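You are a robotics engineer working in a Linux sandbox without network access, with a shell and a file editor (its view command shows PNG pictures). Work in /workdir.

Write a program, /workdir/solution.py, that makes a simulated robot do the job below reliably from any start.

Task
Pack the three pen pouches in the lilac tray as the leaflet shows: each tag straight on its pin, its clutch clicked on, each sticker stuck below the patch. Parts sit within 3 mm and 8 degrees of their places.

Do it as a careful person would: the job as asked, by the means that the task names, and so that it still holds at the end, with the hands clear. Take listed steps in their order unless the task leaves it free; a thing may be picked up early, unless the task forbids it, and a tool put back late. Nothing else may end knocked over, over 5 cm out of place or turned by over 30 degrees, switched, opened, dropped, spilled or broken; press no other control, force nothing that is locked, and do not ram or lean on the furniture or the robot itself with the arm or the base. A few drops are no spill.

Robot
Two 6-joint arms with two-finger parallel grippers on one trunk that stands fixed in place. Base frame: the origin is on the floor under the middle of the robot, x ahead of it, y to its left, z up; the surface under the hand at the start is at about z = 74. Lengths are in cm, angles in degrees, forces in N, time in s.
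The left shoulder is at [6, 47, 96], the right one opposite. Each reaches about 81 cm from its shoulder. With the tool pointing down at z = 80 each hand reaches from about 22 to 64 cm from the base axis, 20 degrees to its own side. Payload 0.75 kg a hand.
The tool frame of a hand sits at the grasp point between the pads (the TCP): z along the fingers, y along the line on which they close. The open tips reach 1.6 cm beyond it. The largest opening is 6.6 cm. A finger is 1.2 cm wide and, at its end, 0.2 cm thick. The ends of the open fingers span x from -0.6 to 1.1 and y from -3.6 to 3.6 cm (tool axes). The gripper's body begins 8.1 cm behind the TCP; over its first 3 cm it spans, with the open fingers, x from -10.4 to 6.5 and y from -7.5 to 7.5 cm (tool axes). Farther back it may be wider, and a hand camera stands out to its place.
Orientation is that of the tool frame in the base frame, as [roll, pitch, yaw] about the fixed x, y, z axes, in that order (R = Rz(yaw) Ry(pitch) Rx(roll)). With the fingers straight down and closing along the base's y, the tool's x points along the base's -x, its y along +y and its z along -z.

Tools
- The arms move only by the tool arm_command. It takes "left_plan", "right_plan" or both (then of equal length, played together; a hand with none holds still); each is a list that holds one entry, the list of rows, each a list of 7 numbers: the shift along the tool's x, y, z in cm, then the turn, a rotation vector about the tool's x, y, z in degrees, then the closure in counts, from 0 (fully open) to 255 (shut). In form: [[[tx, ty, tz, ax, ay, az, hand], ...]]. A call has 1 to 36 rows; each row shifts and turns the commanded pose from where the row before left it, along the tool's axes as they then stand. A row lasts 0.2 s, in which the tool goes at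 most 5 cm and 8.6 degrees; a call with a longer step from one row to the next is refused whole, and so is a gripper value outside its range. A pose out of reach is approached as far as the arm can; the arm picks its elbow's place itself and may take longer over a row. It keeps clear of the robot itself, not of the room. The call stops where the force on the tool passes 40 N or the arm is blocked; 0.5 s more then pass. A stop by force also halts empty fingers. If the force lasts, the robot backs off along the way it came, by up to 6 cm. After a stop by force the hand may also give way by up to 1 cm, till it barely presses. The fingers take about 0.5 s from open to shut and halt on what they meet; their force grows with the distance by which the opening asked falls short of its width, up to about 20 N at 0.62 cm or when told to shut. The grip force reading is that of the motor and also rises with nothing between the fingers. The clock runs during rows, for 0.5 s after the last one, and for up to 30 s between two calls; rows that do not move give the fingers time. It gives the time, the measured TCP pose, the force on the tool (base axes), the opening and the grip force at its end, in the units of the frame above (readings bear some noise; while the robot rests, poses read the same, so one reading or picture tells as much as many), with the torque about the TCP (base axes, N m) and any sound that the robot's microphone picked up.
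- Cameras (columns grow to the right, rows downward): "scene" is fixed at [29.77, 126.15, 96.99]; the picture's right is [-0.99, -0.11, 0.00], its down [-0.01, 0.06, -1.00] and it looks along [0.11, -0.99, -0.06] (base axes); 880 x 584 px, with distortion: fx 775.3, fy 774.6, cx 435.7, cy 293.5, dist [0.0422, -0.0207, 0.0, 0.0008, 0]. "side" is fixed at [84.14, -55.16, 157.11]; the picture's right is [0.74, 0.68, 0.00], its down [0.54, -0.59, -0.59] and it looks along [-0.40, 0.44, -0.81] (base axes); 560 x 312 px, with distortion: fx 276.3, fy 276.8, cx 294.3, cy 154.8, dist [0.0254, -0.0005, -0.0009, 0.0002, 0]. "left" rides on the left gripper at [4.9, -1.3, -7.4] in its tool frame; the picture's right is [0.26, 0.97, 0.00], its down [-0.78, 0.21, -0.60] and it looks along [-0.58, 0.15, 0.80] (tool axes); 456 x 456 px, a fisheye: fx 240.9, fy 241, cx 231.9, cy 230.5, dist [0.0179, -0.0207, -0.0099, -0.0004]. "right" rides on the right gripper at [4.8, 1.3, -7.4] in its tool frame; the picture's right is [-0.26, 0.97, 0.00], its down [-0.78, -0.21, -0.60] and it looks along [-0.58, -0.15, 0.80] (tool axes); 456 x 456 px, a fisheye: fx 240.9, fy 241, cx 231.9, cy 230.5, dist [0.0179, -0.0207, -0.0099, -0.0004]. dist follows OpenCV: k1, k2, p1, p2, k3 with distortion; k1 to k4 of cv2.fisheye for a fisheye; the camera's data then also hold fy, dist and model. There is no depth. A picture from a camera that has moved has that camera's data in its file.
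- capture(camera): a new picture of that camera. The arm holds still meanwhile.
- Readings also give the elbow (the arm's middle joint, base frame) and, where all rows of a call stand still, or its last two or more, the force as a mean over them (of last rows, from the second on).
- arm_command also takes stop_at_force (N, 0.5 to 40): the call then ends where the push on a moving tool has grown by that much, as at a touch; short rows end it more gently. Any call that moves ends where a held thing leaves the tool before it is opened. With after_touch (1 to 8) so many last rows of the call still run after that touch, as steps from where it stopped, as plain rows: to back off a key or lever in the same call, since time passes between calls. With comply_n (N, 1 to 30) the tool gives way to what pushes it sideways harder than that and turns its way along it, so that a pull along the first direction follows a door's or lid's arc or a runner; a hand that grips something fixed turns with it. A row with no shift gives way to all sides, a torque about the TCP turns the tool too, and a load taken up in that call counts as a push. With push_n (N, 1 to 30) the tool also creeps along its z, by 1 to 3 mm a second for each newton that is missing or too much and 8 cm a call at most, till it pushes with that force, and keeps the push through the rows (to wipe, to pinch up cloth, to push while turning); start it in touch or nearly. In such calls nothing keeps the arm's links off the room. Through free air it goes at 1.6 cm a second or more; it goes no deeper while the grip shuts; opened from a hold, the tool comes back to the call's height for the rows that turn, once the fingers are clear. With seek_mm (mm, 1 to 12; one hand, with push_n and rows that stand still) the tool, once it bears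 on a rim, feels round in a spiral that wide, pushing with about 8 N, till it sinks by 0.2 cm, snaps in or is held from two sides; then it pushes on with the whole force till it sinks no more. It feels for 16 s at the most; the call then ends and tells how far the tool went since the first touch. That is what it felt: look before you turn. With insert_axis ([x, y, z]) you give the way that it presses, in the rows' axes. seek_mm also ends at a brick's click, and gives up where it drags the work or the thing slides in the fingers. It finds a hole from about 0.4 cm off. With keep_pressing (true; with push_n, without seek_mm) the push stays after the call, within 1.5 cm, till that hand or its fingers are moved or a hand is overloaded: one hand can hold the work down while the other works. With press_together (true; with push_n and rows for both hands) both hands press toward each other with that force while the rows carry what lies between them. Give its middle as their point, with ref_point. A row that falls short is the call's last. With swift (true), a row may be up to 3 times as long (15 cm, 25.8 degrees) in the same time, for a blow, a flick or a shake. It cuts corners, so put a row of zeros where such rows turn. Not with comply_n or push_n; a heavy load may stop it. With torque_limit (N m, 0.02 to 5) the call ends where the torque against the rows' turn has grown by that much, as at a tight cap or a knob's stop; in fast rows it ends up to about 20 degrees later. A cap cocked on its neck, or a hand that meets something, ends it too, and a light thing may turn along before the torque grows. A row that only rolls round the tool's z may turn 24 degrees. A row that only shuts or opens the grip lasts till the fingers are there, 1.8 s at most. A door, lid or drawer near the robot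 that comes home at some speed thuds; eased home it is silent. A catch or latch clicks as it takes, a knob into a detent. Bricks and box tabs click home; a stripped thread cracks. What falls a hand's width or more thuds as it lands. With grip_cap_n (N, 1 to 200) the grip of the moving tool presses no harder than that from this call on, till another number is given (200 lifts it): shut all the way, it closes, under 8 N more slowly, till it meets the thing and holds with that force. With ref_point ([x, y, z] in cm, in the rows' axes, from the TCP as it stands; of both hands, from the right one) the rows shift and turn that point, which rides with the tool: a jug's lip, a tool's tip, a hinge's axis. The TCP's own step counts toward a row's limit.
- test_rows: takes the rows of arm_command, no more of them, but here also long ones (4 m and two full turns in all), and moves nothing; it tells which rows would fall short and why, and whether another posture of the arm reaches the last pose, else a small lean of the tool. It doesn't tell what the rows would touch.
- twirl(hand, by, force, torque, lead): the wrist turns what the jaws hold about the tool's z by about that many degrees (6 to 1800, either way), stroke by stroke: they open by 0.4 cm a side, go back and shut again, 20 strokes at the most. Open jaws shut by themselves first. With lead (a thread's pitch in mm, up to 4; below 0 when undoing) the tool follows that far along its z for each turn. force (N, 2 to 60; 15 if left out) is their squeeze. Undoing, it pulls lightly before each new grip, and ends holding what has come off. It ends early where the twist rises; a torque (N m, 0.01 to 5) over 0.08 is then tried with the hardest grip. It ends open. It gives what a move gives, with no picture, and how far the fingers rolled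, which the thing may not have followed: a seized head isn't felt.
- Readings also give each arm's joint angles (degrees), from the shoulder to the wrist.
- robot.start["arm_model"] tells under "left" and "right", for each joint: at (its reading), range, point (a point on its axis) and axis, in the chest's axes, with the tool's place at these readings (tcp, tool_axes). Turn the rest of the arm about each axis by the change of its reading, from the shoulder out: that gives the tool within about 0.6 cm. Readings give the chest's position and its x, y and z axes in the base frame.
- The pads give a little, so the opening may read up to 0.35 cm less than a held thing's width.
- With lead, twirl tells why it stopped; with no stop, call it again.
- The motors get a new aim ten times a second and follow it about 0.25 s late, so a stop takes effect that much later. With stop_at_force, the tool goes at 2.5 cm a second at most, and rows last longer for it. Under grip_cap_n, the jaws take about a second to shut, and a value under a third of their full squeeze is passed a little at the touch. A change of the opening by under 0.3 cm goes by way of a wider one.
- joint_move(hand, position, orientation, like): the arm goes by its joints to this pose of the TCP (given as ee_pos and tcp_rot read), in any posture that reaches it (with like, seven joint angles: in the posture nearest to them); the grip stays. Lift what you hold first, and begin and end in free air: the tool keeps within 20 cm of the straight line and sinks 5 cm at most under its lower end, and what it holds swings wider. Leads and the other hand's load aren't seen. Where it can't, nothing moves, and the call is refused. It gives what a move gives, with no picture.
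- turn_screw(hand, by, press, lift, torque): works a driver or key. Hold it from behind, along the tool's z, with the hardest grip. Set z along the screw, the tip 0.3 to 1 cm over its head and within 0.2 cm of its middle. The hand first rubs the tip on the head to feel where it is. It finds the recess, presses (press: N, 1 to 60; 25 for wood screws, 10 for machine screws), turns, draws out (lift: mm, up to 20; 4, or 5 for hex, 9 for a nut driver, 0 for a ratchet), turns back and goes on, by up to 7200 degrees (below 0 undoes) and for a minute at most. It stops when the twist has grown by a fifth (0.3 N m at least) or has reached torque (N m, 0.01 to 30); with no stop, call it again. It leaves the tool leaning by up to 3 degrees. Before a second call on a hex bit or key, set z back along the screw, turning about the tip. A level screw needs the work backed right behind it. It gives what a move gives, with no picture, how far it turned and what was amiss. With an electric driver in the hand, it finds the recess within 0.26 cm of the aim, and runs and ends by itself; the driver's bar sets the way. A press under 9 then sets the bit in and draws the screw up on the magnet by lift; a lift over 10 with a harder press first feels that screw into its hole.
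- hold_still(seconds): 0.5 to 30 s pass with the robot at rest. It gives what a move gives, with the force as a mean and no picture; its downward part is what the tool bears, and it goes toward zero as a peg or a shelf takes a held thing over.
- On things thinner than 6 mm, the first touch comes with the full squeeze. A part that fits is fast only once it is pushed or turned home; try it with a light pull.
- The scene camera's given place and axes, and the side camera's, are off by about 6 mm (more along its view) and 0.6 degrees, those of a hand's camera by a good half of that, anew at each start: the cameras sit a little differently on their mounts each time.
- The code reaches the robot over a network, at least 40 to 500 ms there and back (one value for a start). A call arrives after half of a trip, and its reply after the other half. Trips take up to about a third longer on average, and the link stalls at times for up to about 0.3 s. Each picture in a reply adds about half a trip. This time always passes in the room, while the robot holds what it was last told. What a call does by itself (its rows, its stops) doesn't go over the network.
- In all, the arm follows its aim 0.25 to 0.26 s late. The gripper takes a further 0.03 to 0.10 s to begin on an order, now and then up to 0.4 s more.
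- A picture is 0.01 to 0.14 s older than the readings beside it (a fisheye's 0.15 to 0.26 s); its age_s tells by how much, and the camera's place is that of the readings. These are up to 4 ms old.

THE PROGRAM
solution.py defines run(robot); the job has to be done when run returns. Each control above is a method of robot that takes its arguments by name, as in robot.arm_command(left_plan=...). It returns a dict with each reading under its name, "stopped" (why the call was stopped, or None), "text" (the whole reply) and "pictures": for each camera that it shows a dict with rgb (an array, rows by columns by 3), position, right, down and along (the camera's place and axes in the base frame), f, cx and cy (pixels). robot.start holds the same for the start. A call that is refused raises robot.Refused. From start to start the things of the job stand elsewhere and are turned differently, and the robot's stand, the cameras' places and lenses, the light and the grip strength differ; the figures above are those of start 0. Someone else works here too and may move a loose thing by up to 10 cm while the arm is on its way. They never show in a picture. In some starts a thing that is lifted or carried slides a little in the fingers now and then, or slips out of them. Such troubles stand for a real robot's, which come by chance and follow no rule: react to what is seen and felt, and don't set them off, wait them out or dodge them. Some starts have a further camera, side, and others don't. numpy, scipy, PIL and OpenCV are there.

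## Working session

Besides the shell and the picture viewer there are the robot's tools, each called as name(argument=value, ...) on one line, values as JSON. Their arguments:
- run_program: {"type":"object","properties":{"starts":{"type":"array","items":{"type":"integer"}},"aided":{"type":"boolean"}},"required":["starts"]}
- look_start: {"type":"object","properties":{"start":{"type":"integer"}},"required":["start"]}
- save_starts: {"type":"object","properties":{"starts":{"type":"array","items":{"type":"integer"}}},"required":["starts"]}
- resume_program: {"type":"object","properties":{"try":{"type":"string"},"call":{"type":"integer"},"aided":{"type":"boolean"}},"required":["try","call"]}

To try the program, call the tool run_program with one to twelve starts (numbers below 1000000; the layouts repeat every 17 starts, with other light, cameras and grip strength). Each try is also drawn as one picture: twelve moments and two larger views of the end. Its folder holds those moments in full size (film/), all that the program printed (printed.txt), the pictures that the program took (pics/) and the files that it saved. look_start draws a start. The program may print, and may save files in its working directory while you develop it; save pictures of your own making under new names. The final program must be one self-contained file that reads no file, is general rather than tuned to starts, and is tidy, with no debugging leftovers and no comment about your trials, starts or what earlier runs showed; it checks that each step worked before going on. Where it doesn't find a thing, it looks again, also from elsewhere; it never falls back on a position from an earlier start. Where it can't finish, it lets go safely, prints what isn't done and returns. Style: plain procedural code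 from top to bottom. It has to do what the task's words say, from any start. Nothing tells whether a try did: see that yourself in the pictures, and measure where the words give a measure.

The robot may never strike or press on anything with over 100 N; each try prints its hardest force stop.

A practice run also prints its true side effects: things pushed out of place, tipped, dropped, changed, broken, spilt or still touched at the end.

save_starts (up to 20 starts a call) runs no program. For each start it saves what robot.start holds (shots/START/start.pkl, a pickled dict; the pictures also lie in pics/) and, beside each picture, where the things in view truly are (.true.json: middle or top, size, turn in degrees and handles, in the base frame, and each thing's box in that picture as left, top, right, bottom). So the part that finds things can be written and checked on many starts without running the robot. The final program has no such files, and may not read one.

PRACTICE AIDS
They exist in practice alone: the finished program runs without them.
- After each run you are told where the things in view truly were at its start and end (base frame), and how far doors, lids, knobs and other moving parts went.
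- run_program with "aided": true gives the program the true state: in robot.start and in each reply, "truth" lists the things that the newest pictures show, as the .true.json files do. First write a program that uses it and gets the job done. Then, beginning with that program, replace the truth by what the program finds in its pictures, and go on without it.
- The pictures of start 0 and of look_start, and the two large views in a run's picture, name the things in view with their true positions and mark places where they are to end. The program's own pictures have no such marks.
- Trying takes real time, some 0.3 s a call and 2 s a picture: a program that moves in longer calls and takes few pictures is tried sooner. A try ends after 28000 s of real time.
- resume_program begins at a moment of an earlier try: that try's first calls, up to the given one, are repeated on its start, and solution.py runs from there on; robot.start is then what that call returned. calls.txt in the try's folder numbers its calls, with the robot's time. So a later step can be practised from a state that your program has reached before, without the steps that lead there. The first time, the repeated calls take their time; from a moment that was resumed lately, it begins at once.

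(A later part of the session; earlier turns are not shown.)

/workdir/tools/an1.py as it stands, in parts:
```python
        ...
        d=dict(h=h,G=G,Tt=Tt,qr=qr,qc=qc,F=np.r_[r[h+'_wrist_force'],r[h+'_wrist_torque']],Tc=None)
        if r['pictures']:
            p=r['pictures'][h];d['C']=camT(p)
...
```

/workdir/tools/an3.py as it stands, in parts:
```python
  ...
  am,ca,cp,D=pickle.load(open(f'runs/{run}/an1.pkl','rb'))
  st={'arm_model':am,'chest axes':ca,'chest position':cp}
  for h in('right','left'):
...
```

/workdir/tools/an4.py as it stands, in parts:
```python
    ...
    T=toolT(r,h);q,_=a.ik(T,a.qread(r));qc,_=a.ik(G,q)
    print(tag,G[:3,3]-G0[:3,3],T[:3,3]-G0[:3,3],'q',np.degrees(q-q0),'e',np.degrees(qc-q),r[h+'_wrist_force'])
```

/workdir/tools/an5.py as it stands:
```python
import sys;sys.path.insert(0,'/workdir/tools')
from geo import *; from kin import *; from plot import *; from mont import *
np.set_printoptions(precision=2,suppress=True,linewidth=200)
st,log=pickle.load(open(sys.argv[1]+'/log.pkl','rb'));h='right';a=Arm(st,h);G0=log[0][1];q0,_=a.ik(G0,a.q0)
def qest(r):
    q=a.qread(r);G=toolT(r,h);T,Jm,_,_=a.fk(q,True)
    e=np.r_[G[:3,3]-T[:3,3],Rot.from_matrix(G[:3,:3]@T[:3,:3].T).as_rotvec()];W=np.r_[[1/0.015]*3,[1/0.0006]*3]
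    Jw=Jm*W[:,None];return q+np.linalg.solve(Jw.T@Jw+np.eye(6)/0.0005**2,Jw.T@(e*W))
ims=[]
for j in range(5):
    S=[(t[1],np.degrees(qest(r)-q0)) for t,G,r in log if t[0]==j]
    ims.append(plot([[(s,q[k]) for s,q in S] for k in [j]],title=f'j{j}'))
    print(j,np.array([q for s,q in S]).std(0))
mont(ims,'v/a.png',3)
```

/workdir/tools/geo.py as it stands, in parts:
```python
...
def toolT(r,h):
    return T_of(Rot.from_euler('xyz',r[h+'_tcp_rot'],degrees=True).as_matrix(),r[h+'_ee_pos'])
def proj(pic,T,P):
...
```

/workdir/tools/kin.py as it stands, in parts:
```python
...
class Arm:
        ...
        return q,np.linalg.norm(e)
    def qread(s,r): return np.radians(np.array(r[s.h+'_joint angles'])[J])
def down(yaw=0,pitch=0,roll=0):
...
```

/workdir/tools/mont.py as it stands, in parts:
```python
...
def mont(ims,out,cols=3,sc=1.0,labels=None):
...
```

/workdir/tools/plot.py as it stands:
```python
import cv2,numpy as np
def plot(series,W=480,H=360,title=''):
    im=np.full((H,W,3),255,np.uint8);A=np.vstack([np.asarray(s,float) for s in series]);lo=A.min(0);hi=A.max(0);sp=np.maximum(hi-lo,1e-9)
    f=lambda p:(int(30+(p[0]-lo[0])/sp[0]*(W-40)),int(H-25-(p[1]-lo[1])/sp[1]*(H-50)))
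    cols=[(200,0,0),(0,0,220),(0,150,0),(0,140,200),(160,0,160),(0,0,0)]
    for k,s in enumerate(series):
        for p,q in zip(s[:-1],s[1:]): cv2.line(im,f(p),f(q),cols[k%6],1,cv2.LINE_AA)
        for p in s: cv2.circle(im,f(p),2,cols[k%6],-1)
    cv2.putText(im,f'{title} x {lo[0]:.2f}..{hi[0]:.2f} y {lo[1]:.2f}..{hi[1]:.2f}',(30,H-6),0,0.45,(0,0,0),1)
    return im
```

View /workdir/v/a.png

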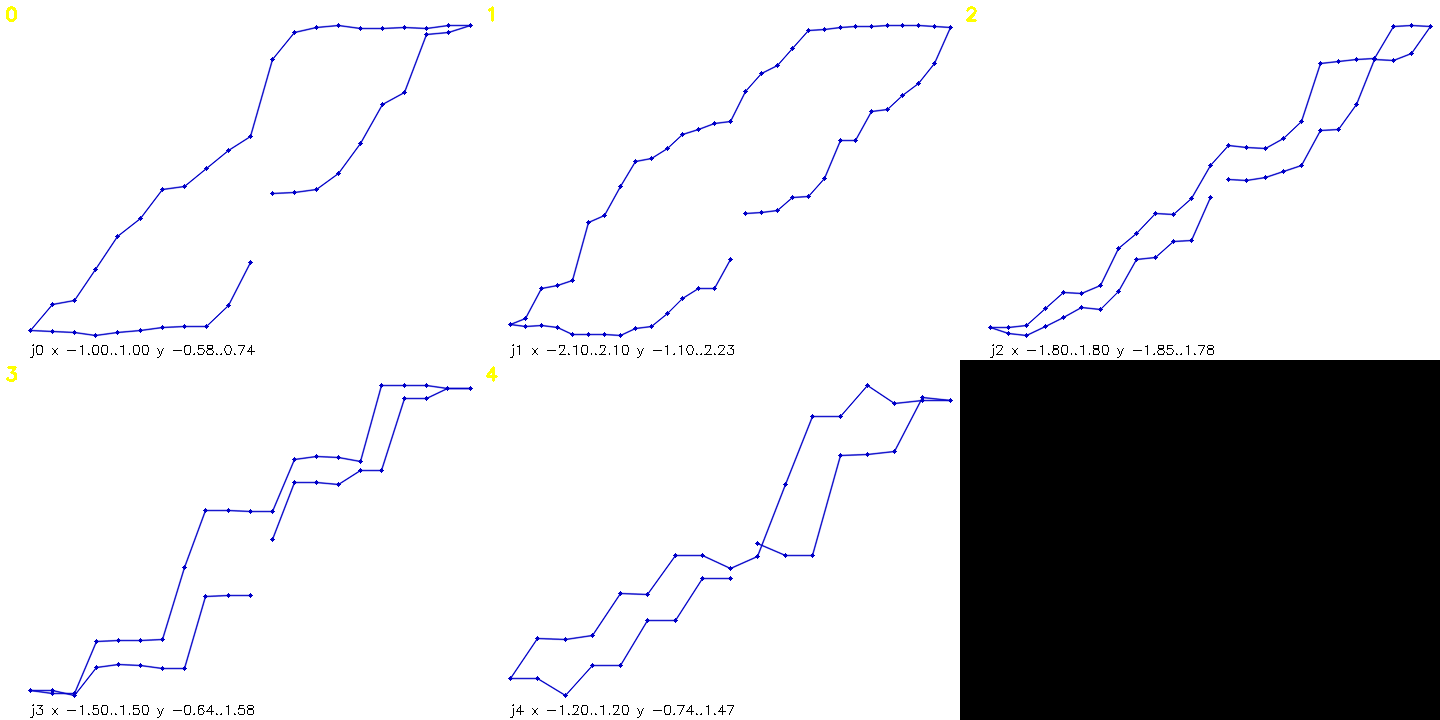

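```bash
cd /workdir; cat >> tools/an5.py <<'E'
for j in (4,1):
  for t,G,r in [x for x in log if x[0][0]==j][:30]:
    T=toolT(r,h);print(j,round(t[1],2),np.degrees(qest(r)-q0),T[:3,3]-G[:3,3],Rot.from_matrix(T[:3,:3]@G[:3,:3].T).as_rotvec(degrees=True),r['right_mean force'])
E
python3 tools/an5.py runs/006_start7 | tail -60
```

```text
4 0.15 [ 0.04  0.35 -0.22  0.08  0.34 -0.12] [-0.02  0.02 -0.26] [-0.17  0.31  0.14] [5.57, 4.56, 0.0]
4 0.3 [ 0.03  0.33 -0.13  0.08  0.25 -0.12] [ 0.    0.05 -0.26] [-0.06  0.22  0.18] [4.88, 4.0, -0.32]
4 0.45 [ 0.05  0.31 -0.05  0.06  0.26 -0.1 ] [-0.01  0.08 -0.27] [-0.04  0.12  0.19] [5.9, 6.2, -0.12]
4 0.6 [ 0.05  0.3  -0.03  0.45  0.97 -0.12] [-0.22 -0.02 -0.34] [-0.21  0.73 -0.07] [-4.29, -4.39, -0.65]
4 0.75 [ 0.04  0.3  -0.04  0.47  0.98 -0.09] [-0.18  0.03 -0.32] [-0.1   0.64 -0.13] [-2.47, -2.36, -0.12]
4 0.9 [ 0.04  0.33 -0.1   0.47  1.   -0.09] [-0.15  0.08 -0.31] [ 0.01  0.55 -0.09] [-2.25, -2.35, 0.04]
4 1.05 [ 0.03  0.32 -0.12  0.46  1.39 -0.1 ] [-0.17  0.01 -0.31] [-0.16  0.66 -0.15] [-5.19, -4.95, -0.24]
4 1.2 [ 0.03  0.32 -0.13  0.47  1.36 -0.1 ] [-0.13  0.06 -0.29] [ 0.05  0.57 -0.08] [-2.27, -2.11, -0.4]
4 1.05 [ 0.03  0.32 -0.13  0.47  1.36 -0.1 ] [-0.16  0.02 -0.3 ] [-0.07  0.66 -0.12] [-1.79, -1.91, 0.85]
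4 0.9 [ 0.03  0.31 -0.14  0.45  1.34 -0.1 ] [-0.18 -0.01 -0.3 ] [-0.18  0.65 -0.16] [-2.46, -2.67, -0.02]
4 0.75 [ 0.03  0.34 -0.22  0.46  1.47 -0.1 ] [-0.21 -0.06 -0.31] [-0.38  0.84 -0.23] [-6.14, -5.8, -0.57]
4 0.6 [ 0.04  0.36 -0.26  0.26  1.25 -0.1 ] [-0.15 -0.06 -0.27] [-0.4   0.63 -0.14] [-2.59, -2.74, 0.42]
4 0.45 [ 0.04  0.36 -0.27  0.26  1.25 -0.1 ] [-0.17 -0.1  -0.27] [-0.51  0.73 -0.18] [-2.48, -2.58, 0.33]
4 0.3 [ 0.04  0.36 -0.25  0.75  0.76 -0.1 ] [-0.22  0.07 -0.29] [ 0.04  0.82 -0.29] [-2.04, -1.07, 0.1]
4 0.15 [ 0.05  0.37 -0.25  0.74  0.25 -0.13] [-0.15  0.17 -0.28] [ 0.3   0.61 -0.09] [4.02, 4.15, -0.23]
4 0.0 [ 0.04  0.34 -0.16  0.7   0.16 -0.17] [-0.19  0.11 -0.3 ] [ 0.19  0.7  -0.13] [5.19, 5.15, -0.81]
4 -0.15 [ 0.05  0.31 -0.15  0.68  0.25 -0.17] [-0.22  0.07 -0.3 ] [-0.02  0.79 -0.21] [-2.41, -1.88, -0.5]
4 -0.3 [ 0.04  0.3  -0.16  0.68  0.25 -0.17] [-0.24  0.03 -0.3 ] [-0.13  0.88 -0.25] [-2.38, -1.86, -1.05]
4 -0.45 [ 0.04  0.32 -0.15  0.57 -0.03 -0.18] [-0.19  0.04 -0.3 ] [-0.15  0.78 -0.15] [-0.53, -0.82, -0.12]
4 -0.6 [ 0.04  0.34 -0.21  0.55 -0.02 -0.18] [-0.21 -0.01 -0.3 ] [-0.26  0.77 -0.19] [-3.89, -3.5, 0.43]
4 -0.75 [ 0.02  0.38 -0.25  0.47 -0.32 -0.17] [-0.14  0.02 -0.29] [-0.18  0.66 -0.16] [-0.27, -0.37, 0.55]
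4 -0.9 [ 0.03  0.37 -0.26  0.49 -0.35 -0.17] [-0.17 -0.01 -0.3 ] [-0.2   0.75 -0.17] [-1.84, -1.48, 0.43]
4 -1.05 [ 0.03  0.37 -0.26  0.49 -0.34 -0.17] [-0.2  -0.04 -0.3 ] [-0.31  0.84 -0.21] [-6.26, -6.0, -0.13]
4 -1.2 [ 0.03  0.36 -0.26  0.27 -0.63 -0.  ] [-0.12 -0.05 -0.26] [-0.33  0.63 -0.22] [-2.18, -2.57, 0.7]
4 -1.05 [ 0.03  0.39 -0.32  0.25 -0.62  0.  ] [-0.08  0.   -0.25] [-0.22  0.44 -0.18] [1.56, 0.67, 0.37]
4 -0.9 [ 0.03  0.36 -0.27  0.26 -0.74  0.  ] [-0.03  0.08 -0.23] [-0.01  0.35 -0.1 ] [4.17, 3.79, 0.29]
4 -0.75 [ 0.04  0.37 -0.26  0.19 -0.54  0.02] [-0.05  0.05 -0.24] [-0.09  0.36 -0.13] [1.56, 1.05, -0.3]
4 -0.6 [ 0.05  0.37 -0.25  0.19 -0.54  0.03] [-0.03  0.09 -0.23] [ 0.02  0.27 -0.09] [2.79, 2.4, 0.08]
4 -0.45 [ 0.04  0.36 -0.25  0.18 -0.21  0.03] [-0.06  0.05 -0.23] [-0.15  0.38 -0.15] [-1.32, -1.31, -0.12]
4 -0.3 [ 0.04  0.36 -0.25  0.18 -0.21  0.03] [-0.03  0.09 -0.22] [-0.04  0.28 -0.11] [4.09, 3.3, -0.09]
1 0.15 [-0.17  0.21 -0.12  0.57  0.16 -0.1 ] [ 0.   -0.05 -0.05] [ 0.29  0.39 -0.33] [-4.03, -4.36, 1.14]
1 0.3 [-0.17  0.22 -0.12  0.54  0.06 -0.09] [0.05 0.   0.09] [ 0.39  0.18 -0.33] [-0.99, -1.57, 1.9]
1 0.45 [-0.14  0.24  0.09  0.47  0.28 -0.08] [-0.07 -0.1   0.09] [ 0.12  0.37 -0.37] [-0.84, -1.33, 1.73]
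1 0.6 [-0.15  0.37  0.06  0.49  0.27 -0.07] [-0.06 -0.09  0.14] [ 0.22  0.36 -0.37] [-6.14, -6.45, 2.39]
1 0.75 [-0.14  0.38  0.05  0.49  0.26 -0.07] [-0.03 -0.05  0.27] [ 0.33  0.25 -0.37] [-5.26, -5.51, 2.57]
1 0.9 [-0.12  0.58  0.04  0.48  0.01 -0.08] [0.01 0.02 0.24] [ 0.52  0.04 -0.24] [-3.69, -4.26, 2.91]
1 1.05 [-0.09  0.99 -0.22  0.48  0.48 -0.  ] [-0.02 -0.04  0.13] [ 0.15  0.43 -0.4 ] [-6.86, -6.67, 1.71]
1 1.2 [-0.08  0.99 -0.23  0.47  0.07 -0.09] [0.08 0.11 0.3 ] [ 0.54  0.02 -0.2 ] [-0.28, -0.95, 3.09]
1 1.35 [-0.07  1.3  -0.21  0.37  0.19 -0.01] [0.04 0.03 0.14] [ 0.26  0.21 -0.24] [-2.24, -3.2, 2.74]
1 1.5 [-0.06  1.32 -0.23  0.37  0.25 -0.01] [0.05 0.06 0.24] [ 0.37  0.11 -0.24] [-4.13, -4.38, 2.57]
1 1.65 [-0.06  1.48 -0.24  0.38  0.37  0.  ] [0.03 0.03 0.26] [ 0.28  0.2  -0.3 ] [-2.98, -3.52, 2.97]
1 1.8 [-0.07  1.6  -0.25  0.38  0.37  0.01] [0.04 0.05 0.27] [ 0.29  0.19 -0.33] [-4.66, -4.66, 2.48]
1 1.95 [-0.06  1.81 -0.21  0.38  0.28 -0.  ] [0.02 0.03 0.2 ] [ 0.29  0.18 -0.27] [-5.4, -5.05, 2.28]
1 2.1 [-0.07  2.2  -0.53  0.56  0.67 -0.4 ] [0.01 0.05 0.11] [ 0.01  0.46 -0.09] [-6.53, -6.62, 2.1]
1 1.95 [-0.07  2.21 -0.54  0.56  0.67 -0.4 ] [-0.01  0.02 -0.04] [-0.09  0.57 -0.09] [-4.75, -5.07, 1.39]
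1 1.8 [-0.06  2.22 -0.71  0.48  0.96 -0.39] [-0.04 -0.03 -0.13] [-0.29  0.68 -0.13] [-6.97, -6.77, 0.88]
1 1.65 [-0.04  2.23 -0.73  0.27  0.66 -0.21] [ 0.06  0.02 -0.23] [-0.29  0.49 -0.09] [1.61, 0.97, 0.51]
1 1.5 [-0.05  2.23 -0.74  0.45  0.66 -0.22] [ 0.    0.03 -0.39] [-0.3   0.7  -0.16] [-1.02, -1.03, -0.39]
1 1.35 [-0.05  2.21 -0.74  0.47  0.86 -0.19] [-0.07 -0.05 -0.52] [-0.5   0.91 -0.29] [-0.99, -1.18, -1.74]
1 1.2 [-0.03  2.21 -0.75  0.56  0.45 -0.21] [-0.04  0.08 -0.65] [-0.22  0.82 -0.17] [1.68, 1.58, -1.89]
1 1.05 [-0.03  2.2  -0.75  0.49  0.54 -0.29] [-0.07  0.02 -0.78] [-0.42  0.93 -0.1 ] [1.71, 0.89, -2.38]
1 0.9 [-0.03  2.18 -0.75  0.49  0.55 -0.29] [-0.11 -0.01 -0.91] [-0.52  1.04 -0.1 ] [2.57, 2.42, -2.76]
1 0.75 [-0.03  2.17 -0.75  0.48  0.44 -0.29] [-0.1   0.   -1.03] [-0.53  1.05 -0.06] [8.5, 7.62, -3.41]
1 0.6 [-0.03  1.98 -0.64  0.54  0.47 -0.31] [-0.15 -0.03 -1.05] [-0.63  1.16 -0.06] [10.99, 10.22, -4.39]
1 0.45 [-0.04  1.79 -0.41  0.34  0.19 -0.1 ] [-0.15 -0.08 -1.11] [-0.64  0.97 -0.13] [9.55, 8.11, -4.12]
1 0.3 [-0.01  1.71 -0.33  0.37  0.28 -0.06] [-0.2  -0.12 -1.24] [-0.74  1.18 -0.23] [9.27, 7.6, -5.01]
1 0.15 [ 0.    1.51 -0.33  0.48  0.68 -0.06] [-0.31 -0.18 -1.22] [-0.94  1.49 -0.36] [5.61, 4.92, -5.04]
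1 0.0 [ 0.01  1.19 -0.23  0.48  0.17 -0.08] [-0.22 -0.06 -1.08] [-0.47  1.1  -0.17] [10.46, 9.38, -4.26]
1 -0.15 [ 0.01  1.17 -0.24  0.48  0.18 -0.08] [-0.24 -0.08 -1.2 ] [-0.57  1.21 -0.17] [7.43, 7.02, -4.95]
1 -0.3 [ 0.03  1.11 -0.24  0.56  0.54 -0.2 ] [-0.35 -0.15 -1.33] [-0.87  1.52 -0.13] [0.6, 0.88, -5.49]
```

```bash
cd /workdir
mkdir -p src; cat > tools/build.sh <<'E'
#!/bin/sh
cd /workdir; cat src/[0-9]*.py > tools/core.py
E
chmod +x tools/build.sh
cat > src/00_head.py <<'E'
"""Pack three pen pouches in the tray, then give each its tag, its clutch and its sticker.

Lengths are in cm and angles in radians.  The world frame is the tray's frame as first seen:
its origin is the middle of the tray's top, x points away from the robot and z up.  Each arm's
true pose is learnt from its hand camera's views of the tray, and every grasp and placement is
aimed from close pictures and checked afterwards.
"""
from types import SimpleNamespace

import cv2
import numpy as np
from scipy.optimize import least_squares
from scipy.spatial.transform import Rotation

DEG = np.pi / 180
HANDS = ("right", "left")


E
cat > src/10_frames.py <<'E'
# ---------------------------------------------------------------- frames

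def frame(position=(0, 0, 0), rotation=None):
    pose = np.eye(4)
    pose[:3, 3] = position
    if rotation is not None:
        pose[:3, :3] = rotation
    return pose


def about_x(angle):
    c, s = np.cos(angle), np.sin(angle)
    return np.array([[1, 0, 0], [0, c, -s], [0, s, c]])


def about_y(angle):
    c, s = np.cos(angle), np.sin(angle)
    return np.array([[c, 0, s], [0, 1, 0], [-s, 0, c]])


def about_z(angle):
    c, s = np.cos(angle), np.sin(angle)
    return np.array([[c, -s, 0], [s, c, 0], [0, 0, 1]])


def twist(six):
    """The pose for a shift and a rotation vector."""
    return frame(six[:3], cv2.Rodrigues(np.array(six[3:6], float))[0])


def turn_between(a, b):
    """The rotation vector, in world axes, that takes pose a to pose b."""
    return Rotation.from_matrix(b[:3, :3] @ a[:3, :3].T).as_rotvec()


def inverse(pose):
    return frame(-pose[:3, :3].T @ pose[:3, 3], pose[:3, :3].T)


def apply(pose, points):
    return np.asarray(points, float) @ pose[:3, :3].T + pose[:3, 3]


def shifted(pose, shift):
    return frame(pose[:3, 3] + shift, pose[:3, :3])


def raised(pose, height):
    return shifted(pose, (0, 0, height))


def level(position, yaw=0.0):
    return frame(position, about_z(yaw))


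def yaw_of(pose):
    return np.arctan2(pose[1, 0], pose[0, 0])


def tilt_of(pose):
    return np.arccos(np.clip(pose[2, 2], -1, 1))


def wrapped(angle):
    return (angle + np.pi) % (2 * np.pi) - np.pi


def pointing(position, yaw=0.0, pitch=0.0):
    """A tool pose with the fingers down, leaning by pitch toward the heading yaw."""
    return frame(position, about_z(yaw) @ about_y(np.pi - pitch))


E
cat > src/20_arm.py <<'E'
# ---------------------------------------------------------------- arm model

JOINTS = [0, 1, 3, 4, 5, 6]
FINGER_END = 1.6                      # how far the fingertips reach beyond the TCP
# Spread of the unknowns: joint zeros, sag of shoulder and elbow, camera on its mount, base.
ERROR_SPREAD = np.r_[np.array([1.5, 1.0, 1.0, 4.0, 4.0, 2.0, 0.5, 0.5]) * DEG,
                     [0.5] * 3, [0.6 * DEG] * 3, [1.5] * 3, [0.6 * DEG, 0.6 * DEG, 2 * DEG]]
# How far a joint's command leads the joint when it moves down and when it moves up.
SLACK = np.array([[-0.35, -1.3, -0.3, -0.3, -0.45, -0.4], [0.35, 0.2, 0.6, 0.3, 0.05, 0.4]]) * DEG


def new_arm(robot, hand):
    start = robot.start
    model = start["arm_model"][hand]
    points = np.array(model["point"])[JOINTS]
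    at = np.array(model["at"])[JOINTS] * DEG
    upper = points[2] - points[1]
    arm = SimpleNamespace(
        robot=robot, hand=hand, side=np.sign(model["axis"][0][2]),
        shoulder=points[1] + start["chest position"], upper=np.linalg.norm(upper),
        bend=np.arctan2(np.hypot(*upper[:2]), upper[2]) - at[1],
        fore=np.linalg.norm(points[4] - points[2]), wrist=np.linalg.norm(model["tcp"] - points[4]),
        limits=np.array(model["range"])[JOINTS].T * DEG, slack=SLACK.copy(), closure=0,
        errors=np.zeros(len(ERROR_SPREAD)), base=np.eye(4), sightings=[], other=None)
    take_readings(arm, start)
    arm.aim = arm.q.copy()
    arm.mount = inverse(forward(arm, arm.q)) @ stated_camera(start["pictures"][hand])
    arm.tips = inverse(arm.mount) @ frame((0, 0, FINGER_END))
    return arm


def forward(arm, q):
    """The TCP's pose in the base frame for the joint angles q."""
    swing = about_z(arm.side * q[0])
    a, b = q[1] + arm.bend, q[1] + q[2]
    wrist = arm.shoulder + swing @ (arm.upper * np.sin(a) + arm.fore * np.sin(b), 0,
                                    arm.upper * np.cos(a) + arm.fore * np.cos(b))
    axes = swing @ about_y(b) @ about_z(arm.side * q[3]) @ about_y(q[4]) @ about_z(arm.side * q[5])
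    return frame(wrist + arm.wrist * axes[:, 2], axes)


def backward(arm, pose):
    """The joint angles for a TCP pose in the base frame, or None if it is too far."""
    x, y, z = pose[:3, 3] - arm.wrist * pose[:3, 2] - arm.shoulder
    span = np.sqrt(x * x + y * y + z * z)
    if span >= arm.upper + arm.fore or span < 15:
        return None
    swing = np.arctan2(y, x)
    lift = np.arccos((arm.upper ** 2 + span ** 2 - arm.fore ** 2) / (2 * arm.upper * span))
    drop = np.arccos((arm.fore ** 2 + span ** 2 - arm.upper ** 2) / (2 * arm.fore * span))
    lean = np.arctan2(np.hypot(x, y), z)
    shoulder = lean - lift - arm.bend
    rest = (about_z(swing) @ about_y(lean + drop)).T @ pose[:3, :3]
    return np.array([arm.side * swing, shoulder, lean + drop - shoulder,
                     arm.side * np.arctan2(rest[1, 2], rest[0, 2]), np.arccos(np.clip(rest[2, 2], -1, 1)),
                     arm.side * np.arctan2(rest[2, 1], -rest[2, 0])])


def jacobian(arm, q):
    pose = forward(arm, q)
    columns = []
    for step in np.eye(6) * 1e-5:
        near = forward(arm, q + step)
        spin = near[:3, :3] @ pose[:3, :3].T
        columns.append(np.r_[near[:3, 3] - pose[:3, 3], spin[2, 1], spin[0, 2], spin[1, 0]] / 1e-5)
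    return np.array(columns).T


def take_readings(arm, reply):
    """Blend the rounded joint readings with the finer pose readings."""
    q = np.array(reply[arm.hand + "_joint angles"])[JOINTS] * DEG
    read = frame(reply[arm.hand + "_ee_pos"],
                 Rotation.from_euler("xyz", reply[arm.hand + "_tcp_rot"], degrees=True).as_matrix())
    pose = forward(arm, q)
    weight = np.repeat([1 / 0.012, 1 / 0.0006], 3)
    slope = jacobian(arm, q) * weight[:, None]
    miss = np.r_[read[:3, 3] - pose[:3, 3], turn_between(pose, read)] * weight
    arm.q = q + np.linalg.solve(slope.T @ slope + np.eye(6) / 0.0005 ** 2, slope.T @ miss)
    arm.opening = reply[arm.hand + "_opening"]
    arm.force = np.array(reply.get(arm.hand + "_mean force", reply[arm.hand + "_wrist_force"]))
    arm.reply = reply


def joint_errors(arm, q, errors):
    """What has to be added to the read joint angles to get the true ones."""
    elbow_load = np.sin(q[1] + q[2])
    shoulder_load = np.sin(q[1] + arm.bend) + 0.6 * elbow_load
    return errors[:6] + (0, errors[6] * (shoulder_load - 1.3), errors[7] * (elbow_load - 1), 0, 0, 0)


def camera_pose(arm, q=None, errors=None):
    """The hand camera's true pose in the world."""
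    q = arm.q if q is None else q
    errors = arm.errors if errors is None else errors
    return (twist(errors[14:]) @ arm.base @ forward(arm, q + joint_errors(arm, q, errors))
            @ arm.mount @ twist(errors[8:14]))


def tip_pose(arm, q=None):
    """The true pose, in the world, of the point between the fingertips."""
    return camera_pose(arm, q) @ arm.tips


def joints_for(arm, tip):
    """The joint readings at which the fingertips are at this world pose, or None."""
    q = backward(arm, inverse(twist(arm.errors[14:]) @ arm.base) @ tip
                 @ inverse(arm.mount @ twist(arm.errors[8:14]) @ arm.tips))
    return None if q is None else q - joint_errors(arm, q - arm.errors[:6], arm.errors)


def ease_of(arm, tip):
    """How far, in degrees, the joints stay from a stretched elbow and from their stops."""
    q = joints_for(arm, tip)
    if q is None:
        return -90.0
    room = np.minimum(q - arm.limits[0], arm.limits[1] - q)
    return min(room.min(), q[2] - arm.bend - 14 * DEG, q[4] - 8 * DEG) / DEG


E
cat > src/30_motion.py <<'E'
# ---------------------------------------------------------------- motion

def play(arm, aims, closure=None, still=2, **options):
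    """Lead the arm through joint commands, one row each, and read where it has come to rest."""
    closure = arm.closure if closure is None else closure
    rows, pose = [], forward(arm, arm.aim)
    for aim in aims:
        following = forward(arm, aim)
        step = inverse(pose) @ following
        rows.append([*step[:3, 3], *Rotation.from_matrix(step[:3, :3]).as_rotvec(degrees=True), closure])
        pose = following
    rows += [[0, 0, 0, 0, 0, 0, closure]] * still
    rows = [[float(value) for value in row] for row in rows]
    for first in range(0, len(rows), 36):
        reply = arm.robot.arm_command(**{arm.hand + "_plan": [rows[first:first + 36]]}, **options)
        take_readings(arm, reply)
        if reply["stopped"]:
            break
    arm.closure = closure
    if reply["stopped"]:
        arm.aim = arm.q.copy()
    elif len(aims):
        arm.aim = np.array(aims[-1])
    return not reply["stopped"]


def in_rows(arm, corners, step):
    """Cut a path through joint space into rows no longer than step."""
    aims = []
    for a, b in zip(corners[:-1], corners[1:]):
        probes = [forward(arm, a + (b - a) * k / 6) for k in range(7)]
        fastest = max(max(np.linalg.norm(p[:3, 3] - o[:3, 3]) / step, np.linalg.norm(turn_between(o, p)) / (7.5 * DEG))
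                      for o, p in zip(probes[:-1], probes[1:]))
        count = max(1, int(np.ceil(6 * fastest)))
        aims += [a + (b - a) * (k + 1) / count for k in range(count)]
    return aims


def lead_for(arm, change, lead):
    """The command's lead over each joint that takes up the slack for this change."""
    wanted = np.where(change > 0, arm.slack[1], arm.slack[0])
    return np.where(np.abs(change) > 0.04 * DEG, wanted, lead)


def follow(arm, path, step=3.0, **options):
    """Move through joint positions with the slack taken up, and learn the slack from the result."""
    corners, before, lead = [arm.aim], arm.q, arm.aim - arm.q
    aims = []
    for q in path:
        new_lead = lead_for(arm, q - before, lead)
        if np.abs(new_lead - lead).max() > 0.4 * DEG and not aims:
            aims += in_rows(arm, [corners[-1], before + 0.8 * new_lead + 0.2 * lead], 3.0)
            corners.append(aims[-1])
        aims += in_rows(arm, [corners[-1], q + new_lead], step)
        corners.append(aims[-1])
        change, before, lead = q - before, q, new_lead
    learn = options.pop("learn", True)
    if not play(arm, aims, **options):
        return False
    if learn:
        for joint in np.flatnonzero(np.abs(change) > 0.04 * DEG):
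            way = int(change[joint] > 0)
            miss = np.clip(before[joint] - arm.q[joint], -0.5 * DEG, 0.5 * DEG)
            arm.slack[way, joint] += 0.5 * miss
        arm.slack = np.clip(arm.slack, SLACK - 1.2 * DEG, SLACK + 1.2 * DEG)
        arm.slack[1] = np.maximum(arm.slack[1], arm.slack[0] + 0.1 * DEG)
    return True


E
tools/build.sh; cat > tools/dev.py <<'E'
import sys;sys.path.insert(0,'/workdir/tools')
from core import *
import pickle
np.set_printoptions(precision=2,suppress=True,linewidth=200)
E
cat > src/40_camera.py <<'E'
# ---------------------------------------------------------------- cameras

def stated_camera(picture):
    u, _, vt = np.linalg.svd(np.array([picture["right"], picture["down"], picture["along"]], float).T)
    return frame(picture["position"], u @ vt)


E
tools/build.sh
cat > solution.py <<'E'
import sys;sys.path.insert(0,'/workdir/tools')
from dev import *
def run(robot):
    rng=np.random.default_rng(0);log=[]
    for h,spots in(('right',[((50,-8,82),0,20),((38,-40,80),0,0)]),('left',[((59,8,82),0,35)])):
        a=new_arm(robot,h)
        print(a.upper,a.fore,a.wrist,a.bend/DEG,a.mount[:3,3],(backward(a,forward(a,a.q))-a.q)/DEG)
        for p,yaw,pitch in spots:
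            follow(a,[joints_for(a,pointing(np.add(p,(0,0,6)),yaw*DEG,pitch*DEG))])
            for k in range(14):
                G=pointing(p+rng.normal(size=3)*(0.6 if k%2 else 0.2),yaw*DEG,pitch*DEG);q=joints_for(a,G);E=[]
                for i in range(8):
                    q0=a.q.copy();follow(a,[q],step=0.6);e=tip_pose(a)[:3,3]-G[:3,3];E.append(np.linalg.norm(e))
                    log.append((h,p,k,i,q0,q,a.aim.copy(),a.q.copy(),e,a.slack.copy()))
                    if np.linalg.norm(e)<0.05: break
                print(h,k,np.array(E))
            print(a.slack/DEG,q/DEG)
        follow(a,[joints_for(a,pointing((30,-40*a.side,100)))])
    pickle.dump(log,open('log.pkl','wb'))
E
```

```text
(no output)
```

run_program(starts=[7], aided=true)

```text
start 7: the program ran to its end; ended at 497 s after 305 calls; force stops 0; side effects: none; picture: runs/007_start7/film.png
truly, at the start (base frame, cm): black pen pouch middle [42.1, 19.0, 77.0], turned -88.0 degrees; small hang tag middle [35.9, -26.5, 76.2], turned -87.0 degrees; domed sticker middle [35.9, -41.1, 76.3], turned -90.0 degrees; blue pen pouch middle [42.5, 10.5, 77.0], turned -91.0 degrees; small hang tag middle [42.5, -26.5, 76.2], turned -94.0 degrees; domed sticker middle [42.5, -41.1, 76.3], turned -90.0 degrees; red pen pouch middle [46.1, 40.5, 76.1], turned -88.0 degrees; small hang tag middle [49.1, -26.5, 76.2], turned -88.0 degrees; domed sticker middle [49.1, -41.1, 76.3], turned -90.0 degrees; pin clutch middle [63.4, -45.3, 74.6], turned -66.0 degrees; pin clutch middle [57.6, -29.7, 74.6], turned -91.0 degrees; pin clutch middle [29.7, -27.2, 74.6], turned -85.0 degrees; lilac packing tray middle [43.3, -7.5, 75.7], turned -90.0 degrees; green work board middle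 [42.5, -7.5, 75.0], turned -90.0 degrees
truly, at the end (base frame, cm): black pen pouch middle [42.1, 19.0, 77.0], turned -88.0 degrees; small hang tag middle [35.9, -26.5, 76.2], turned -87.0 degrees; domed sticker middle [35.9, -41.1, 76.3], turned -90.0 degrees; blue pen pouch middle [42.5, 10.5, 77.0], turned -91.0 degrees; small hang tag middle [42.5, -26.5, 76.2], turned -94.0 degrees; domed sticker middle [42.5, -41.1, 76.3], turned -90.0 degrees; red pen pouch middle [46.1, 40.5, 76.1], turned -88.0 degrees; small hang tag middle [49.1, -26.5, 76.2], turned -88.0 degrees; domed sticker middle [49.1, -41.1, 76.3], turned -90.0 degrees; pin clutch middle [63.4, -45.3, 74.6], turned -66.0 degrees; pin clutch middle [57.6, -29.7, 74.6], turned -91.0 degrees; pin clutch middle [29.7, -27.2, 74.6], turned -85.0 degrees; green work board middle [42.5, -7.5, 75.0], turned -90.0 degrees; lilac packing tray middle [43.3, -7.5, 75.7], turned -90.0 degrees
4708367 19.973727744214397 11.227526737635632 [ 4.81  1.3  -7.35] [ 0. -0.  0.  0. -0.  0.]
right 0 [0.21 0.4  0.26 0.12 0.08 0.07 0.03]
right 1 [0.19 0.06 0.4  0.19 0.24 0.16 0.1  0.09]
right 2 [0.2  0.23 0.19 0.3  0.21 0.1  0.08 0.14]
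right 3 [0.19 0.29 0.17 0.15 0.25 0.06 0.09 0.36]
right 4 [0.17 0.35 0.05 0.15 0.08 0.1  0.13 0.16]
right 5 [0.14 0.12 0.22 0.1  0.14 0.17 0.1  0.06]
right 6 [0.09 0.04]
right 7 [0.55 0.09 0.15 0.18 0.27 0.17 0.15 0.12]
right 8 [0.1  0.06 0.05 0.24 0.1  0.14 0.41 0.15]
right 9 [0.05 0.17 0.2  0.07 0.07 0.12 0.07 0.1 ]
right 10 [0.17 0.03]
right 11 [0.24 0.32 0.2  0.62 0.14 0.18 0.41 0.15]
right 12 [0.12 0.17 0.02]
right 13 [0.11 0.17 0.22 0.27 0.11 0.18 0.2  0.11]
[[-0.32 -1.58  0.07 -0.57 -0.62  0.  ]
 [ 0.27  0.08  0.96 -0.35 -0.43  0.2 ]] [ 45.52  44.6   64.88 -16.84  57.36  53.01]
right 0 [0.34 0.48 0.19 0.08 0.48 0.13 0.15 0.11]
right 1 [0.12 0.18 0.1  0.14 0.16 0.14 0.21 0.12]
right 2 [0.27 0.1  0.11 0.12 0.19 0.09 0.07 0.11]
right 3 [0.09 0.1  0.23 0.13 0.1  0.18 0.08 0.18]
right 4 [0.11 0.17 0.22 0.19 0.06 0.19 0.31 0.16]
right 5 [0.07 0.08 0.17 0.06 0.11 0.07 0.14 0.21]
right 6 [0.22 0.1  0.05 0.14 0.11 0.21 0.23 0.12]
right 7 [0.2  0.3  0.16 0.13 0.07 0.07 0.12 0.18]
right 8 [0.08 0.08 0.14 0.17 0.17 0.21 0.19 0.19]
right 9 [0.08 0.08 0.13 0.12 0.1  0.13 0.12 0.06]
right 10 [0.07 0.08 0.12 0.15 0.18 0.11 0.07 0.05]
right 11 [0.14 0.12 0.12 0.32 0.09 0.05]
right 12 [0.18 0.13 0.14 0.11 0.12 0.1  0.28 0.11]
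right 13 [0.1  0.06 0.05 0.06 0.09 0.16 0.19 0.17]
[[-0.28 -0.9  -0.2  -1.5  -0.32  0.62]
 [ 0.23  0.3   0.42 -0.9   0.25  1.15]] [ 12.06  13.71 125.83   0.    40.47  12.06]
30.583592006172196 30.000089999864997 19.97441863985032 11.222101814069743 [ 4.86 -1.23 -7.39] [ 0.  0.  0.  0. -0.  0.]
left 0 [0.47 0.41 0.6  0.25 0.15 0.17 0.28 0.28]
left 1 [0.15 0.31 0.46 0.34 0.19 0.16 0.52 0.18]
left 2 [0.24 0.23 0.16 0.11 0.07 0.29 0.04]
left 3 [0.13 0.42 0.63 0.3  0.11 0.32 0.15 0.1 ]
left 4 [0.17 0.09 0.03]
left 5 [0.09 0.15 0.17 0.1  0.13 0.16 0.54 0.18]
left 6 [0.08 0.08 0.13 0.05 0.13 0.09 0.19 0.13]
left 7 [0.13 0.17 0.17 0.13 0.13 0.12 0.11 0.16]
left 8 [0.07 0.17 0.21 0.12 0.14 0.15 0.26 0.15]
left 9 [0.07 0.11 0.06 0.04]
left 10 [0.13 0.05]
left 11 [0.21 0.18 0.16 0.12 0.13 0.21 0.08 0.07]
left 12 [0.27 0.12 0.3  0.1  0.16 0.05 0.14 0.16]
left 13 [0.21 0.42 0.48 0.3  0.3  0.07 0.12 0.17]
[[-0.2  -1.76 -0.23 -0.05 -0.26 -0.09]
 [ 0.36  0.03  0.74  0.05 -0.11  0.32]] [ 44.49  52.98  56.68 -32.39  48.62  61.57]
```

```bash
cd /workdir; python3 -c "
import sys;sys.path.insert(0,'tools')
from dev import *
from plot import *;from mont import *
L=pickle.load(open('runs/007_start7/log.pkl','rb'))
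ims=[]
for p in [(50,-8,82),(38,-40,80),(59,8,82)]:
  S=[l for l in L if l[1]==p]
  for j in range(5):
    pts=[[((l[6]-l[4])[j]/DEG,(l[7]-l[4])[j]/DEG)] for l in S if abs(l[7]-l[4])[j]<1.5*DEG and abs(l[6]-l[4])[j]<3*DEG]
    im=np.full((330,380,3),255,np.uint8)
    f=lambda x,y:(int(190+x*65),int(165-y*100))
    for g in np.arange(-3,3.1,0.5):
        cv2.line(im,f(g,-2),f(g,2),(225,)*3 if g else (120,)*3);cv2.line(im,f(-3,g),f(3,g),(225,)*3 if g else (120,)*3)
    for (x,y), in pts: cv2.circle(im,f(x,y),2,(200,0,0),-1)
    ims.append(im)
mont(ims,'v/a.png',5)
"
```

```text
(no output)
```

View /workdir/v/a.png

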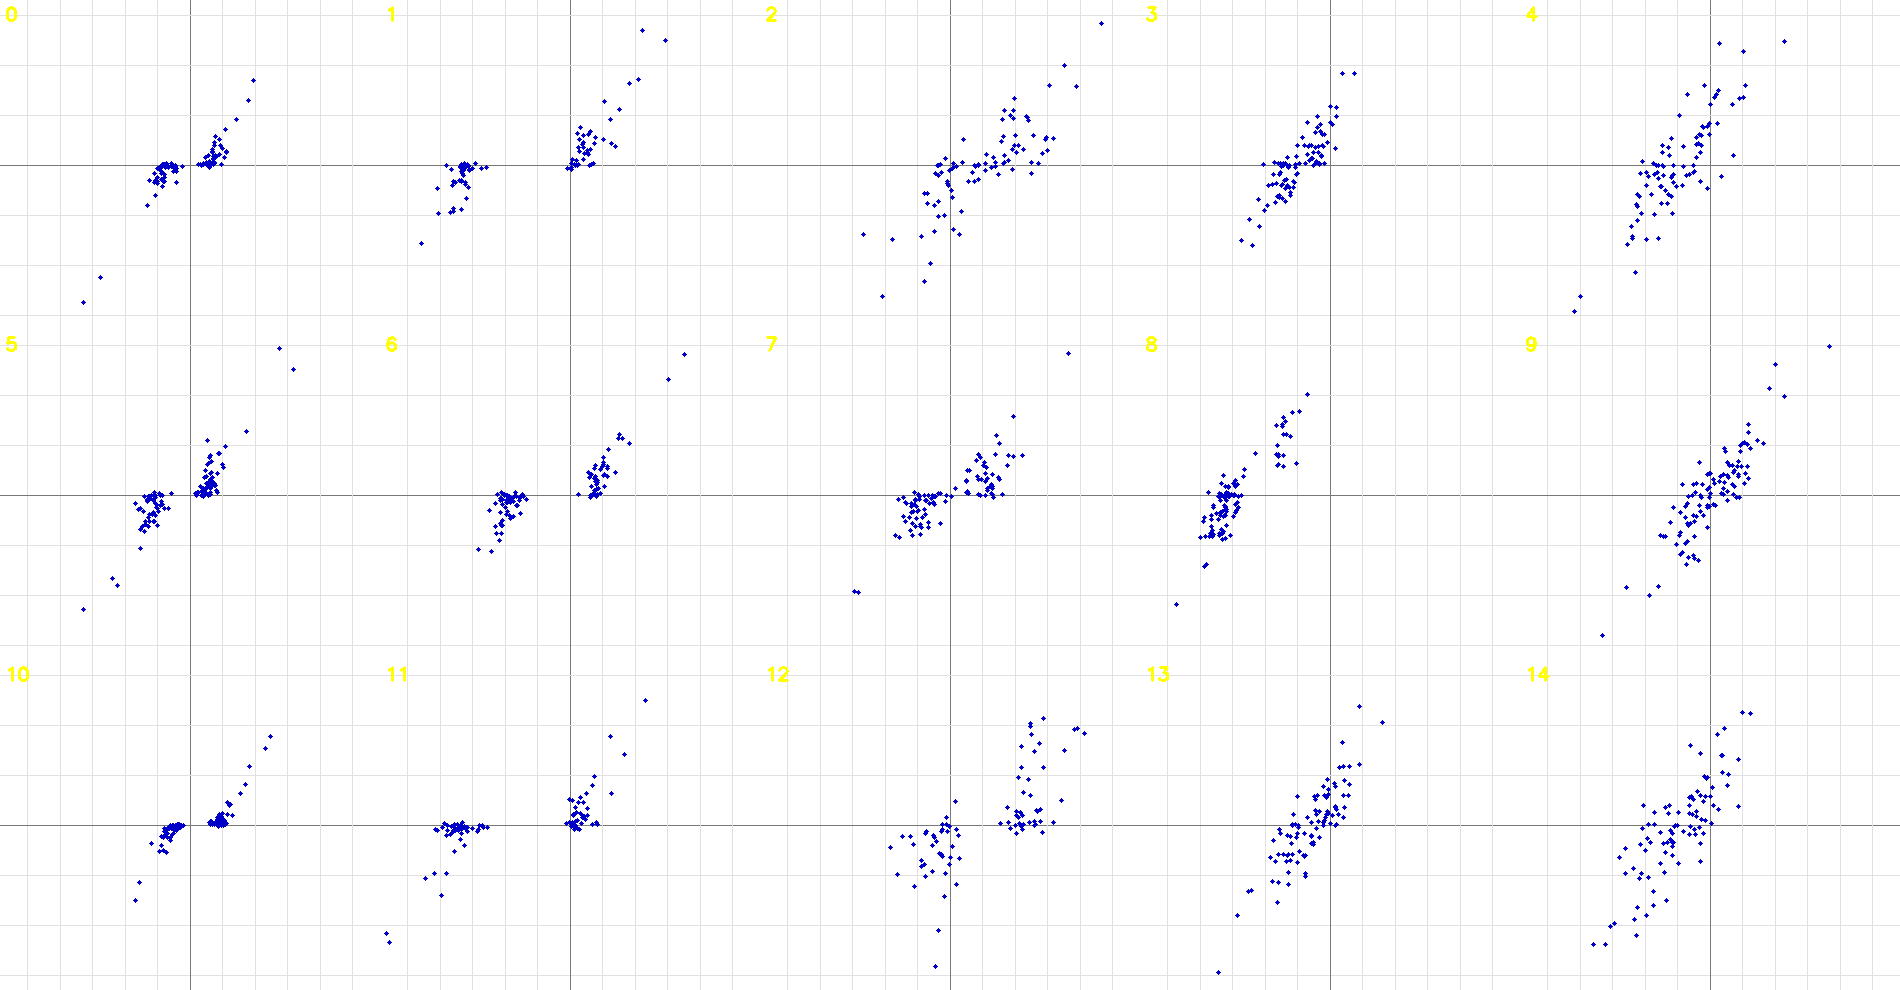

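```bash
cd /workdir; cat > tools/an6.py <<'E'
from dev import *
st,log=pickle.load(open('runs/006_start7/log.pkl','rb'))
a=new_arm(SimpleNamespace(start=st),'right');take_readings(a,log[0][2]);Jm=jacobian(a,a.q)
print(Jm[:3]*DEG)
for j in range(3):
    print('joint',j);prev=None;out=[]
    for t,G,r in [x for x in log if x[0][0]==j][:34]:
        p=np.array(r['right_ee_pos']);take_readings(a,r)
        if prev is not None: out.append(f"{t[1]:.2f}: dp {np.round((p-prev)*10,1)} dq {((a.q-pq)/DEG).round(1)+0}")
        prev=p;pq=a.q.copy()
    print('\n'.join(out[:22] if j else out))
E
cd /workdir; PYTHONPATH=tools python3 tools/an6.py
```

```text
Traceback (most recent call last):
  File "/workdir/tools/an6.py", line 1, in <module>
    from dev import *
  File "/workdir/tools/dev.py", line 2, in <module>
    from core import *
  File "/workdir/tools/core.py", line 10, in <module>
    import cv2
ModuleNotFoundError: No module named 'cv2'
```

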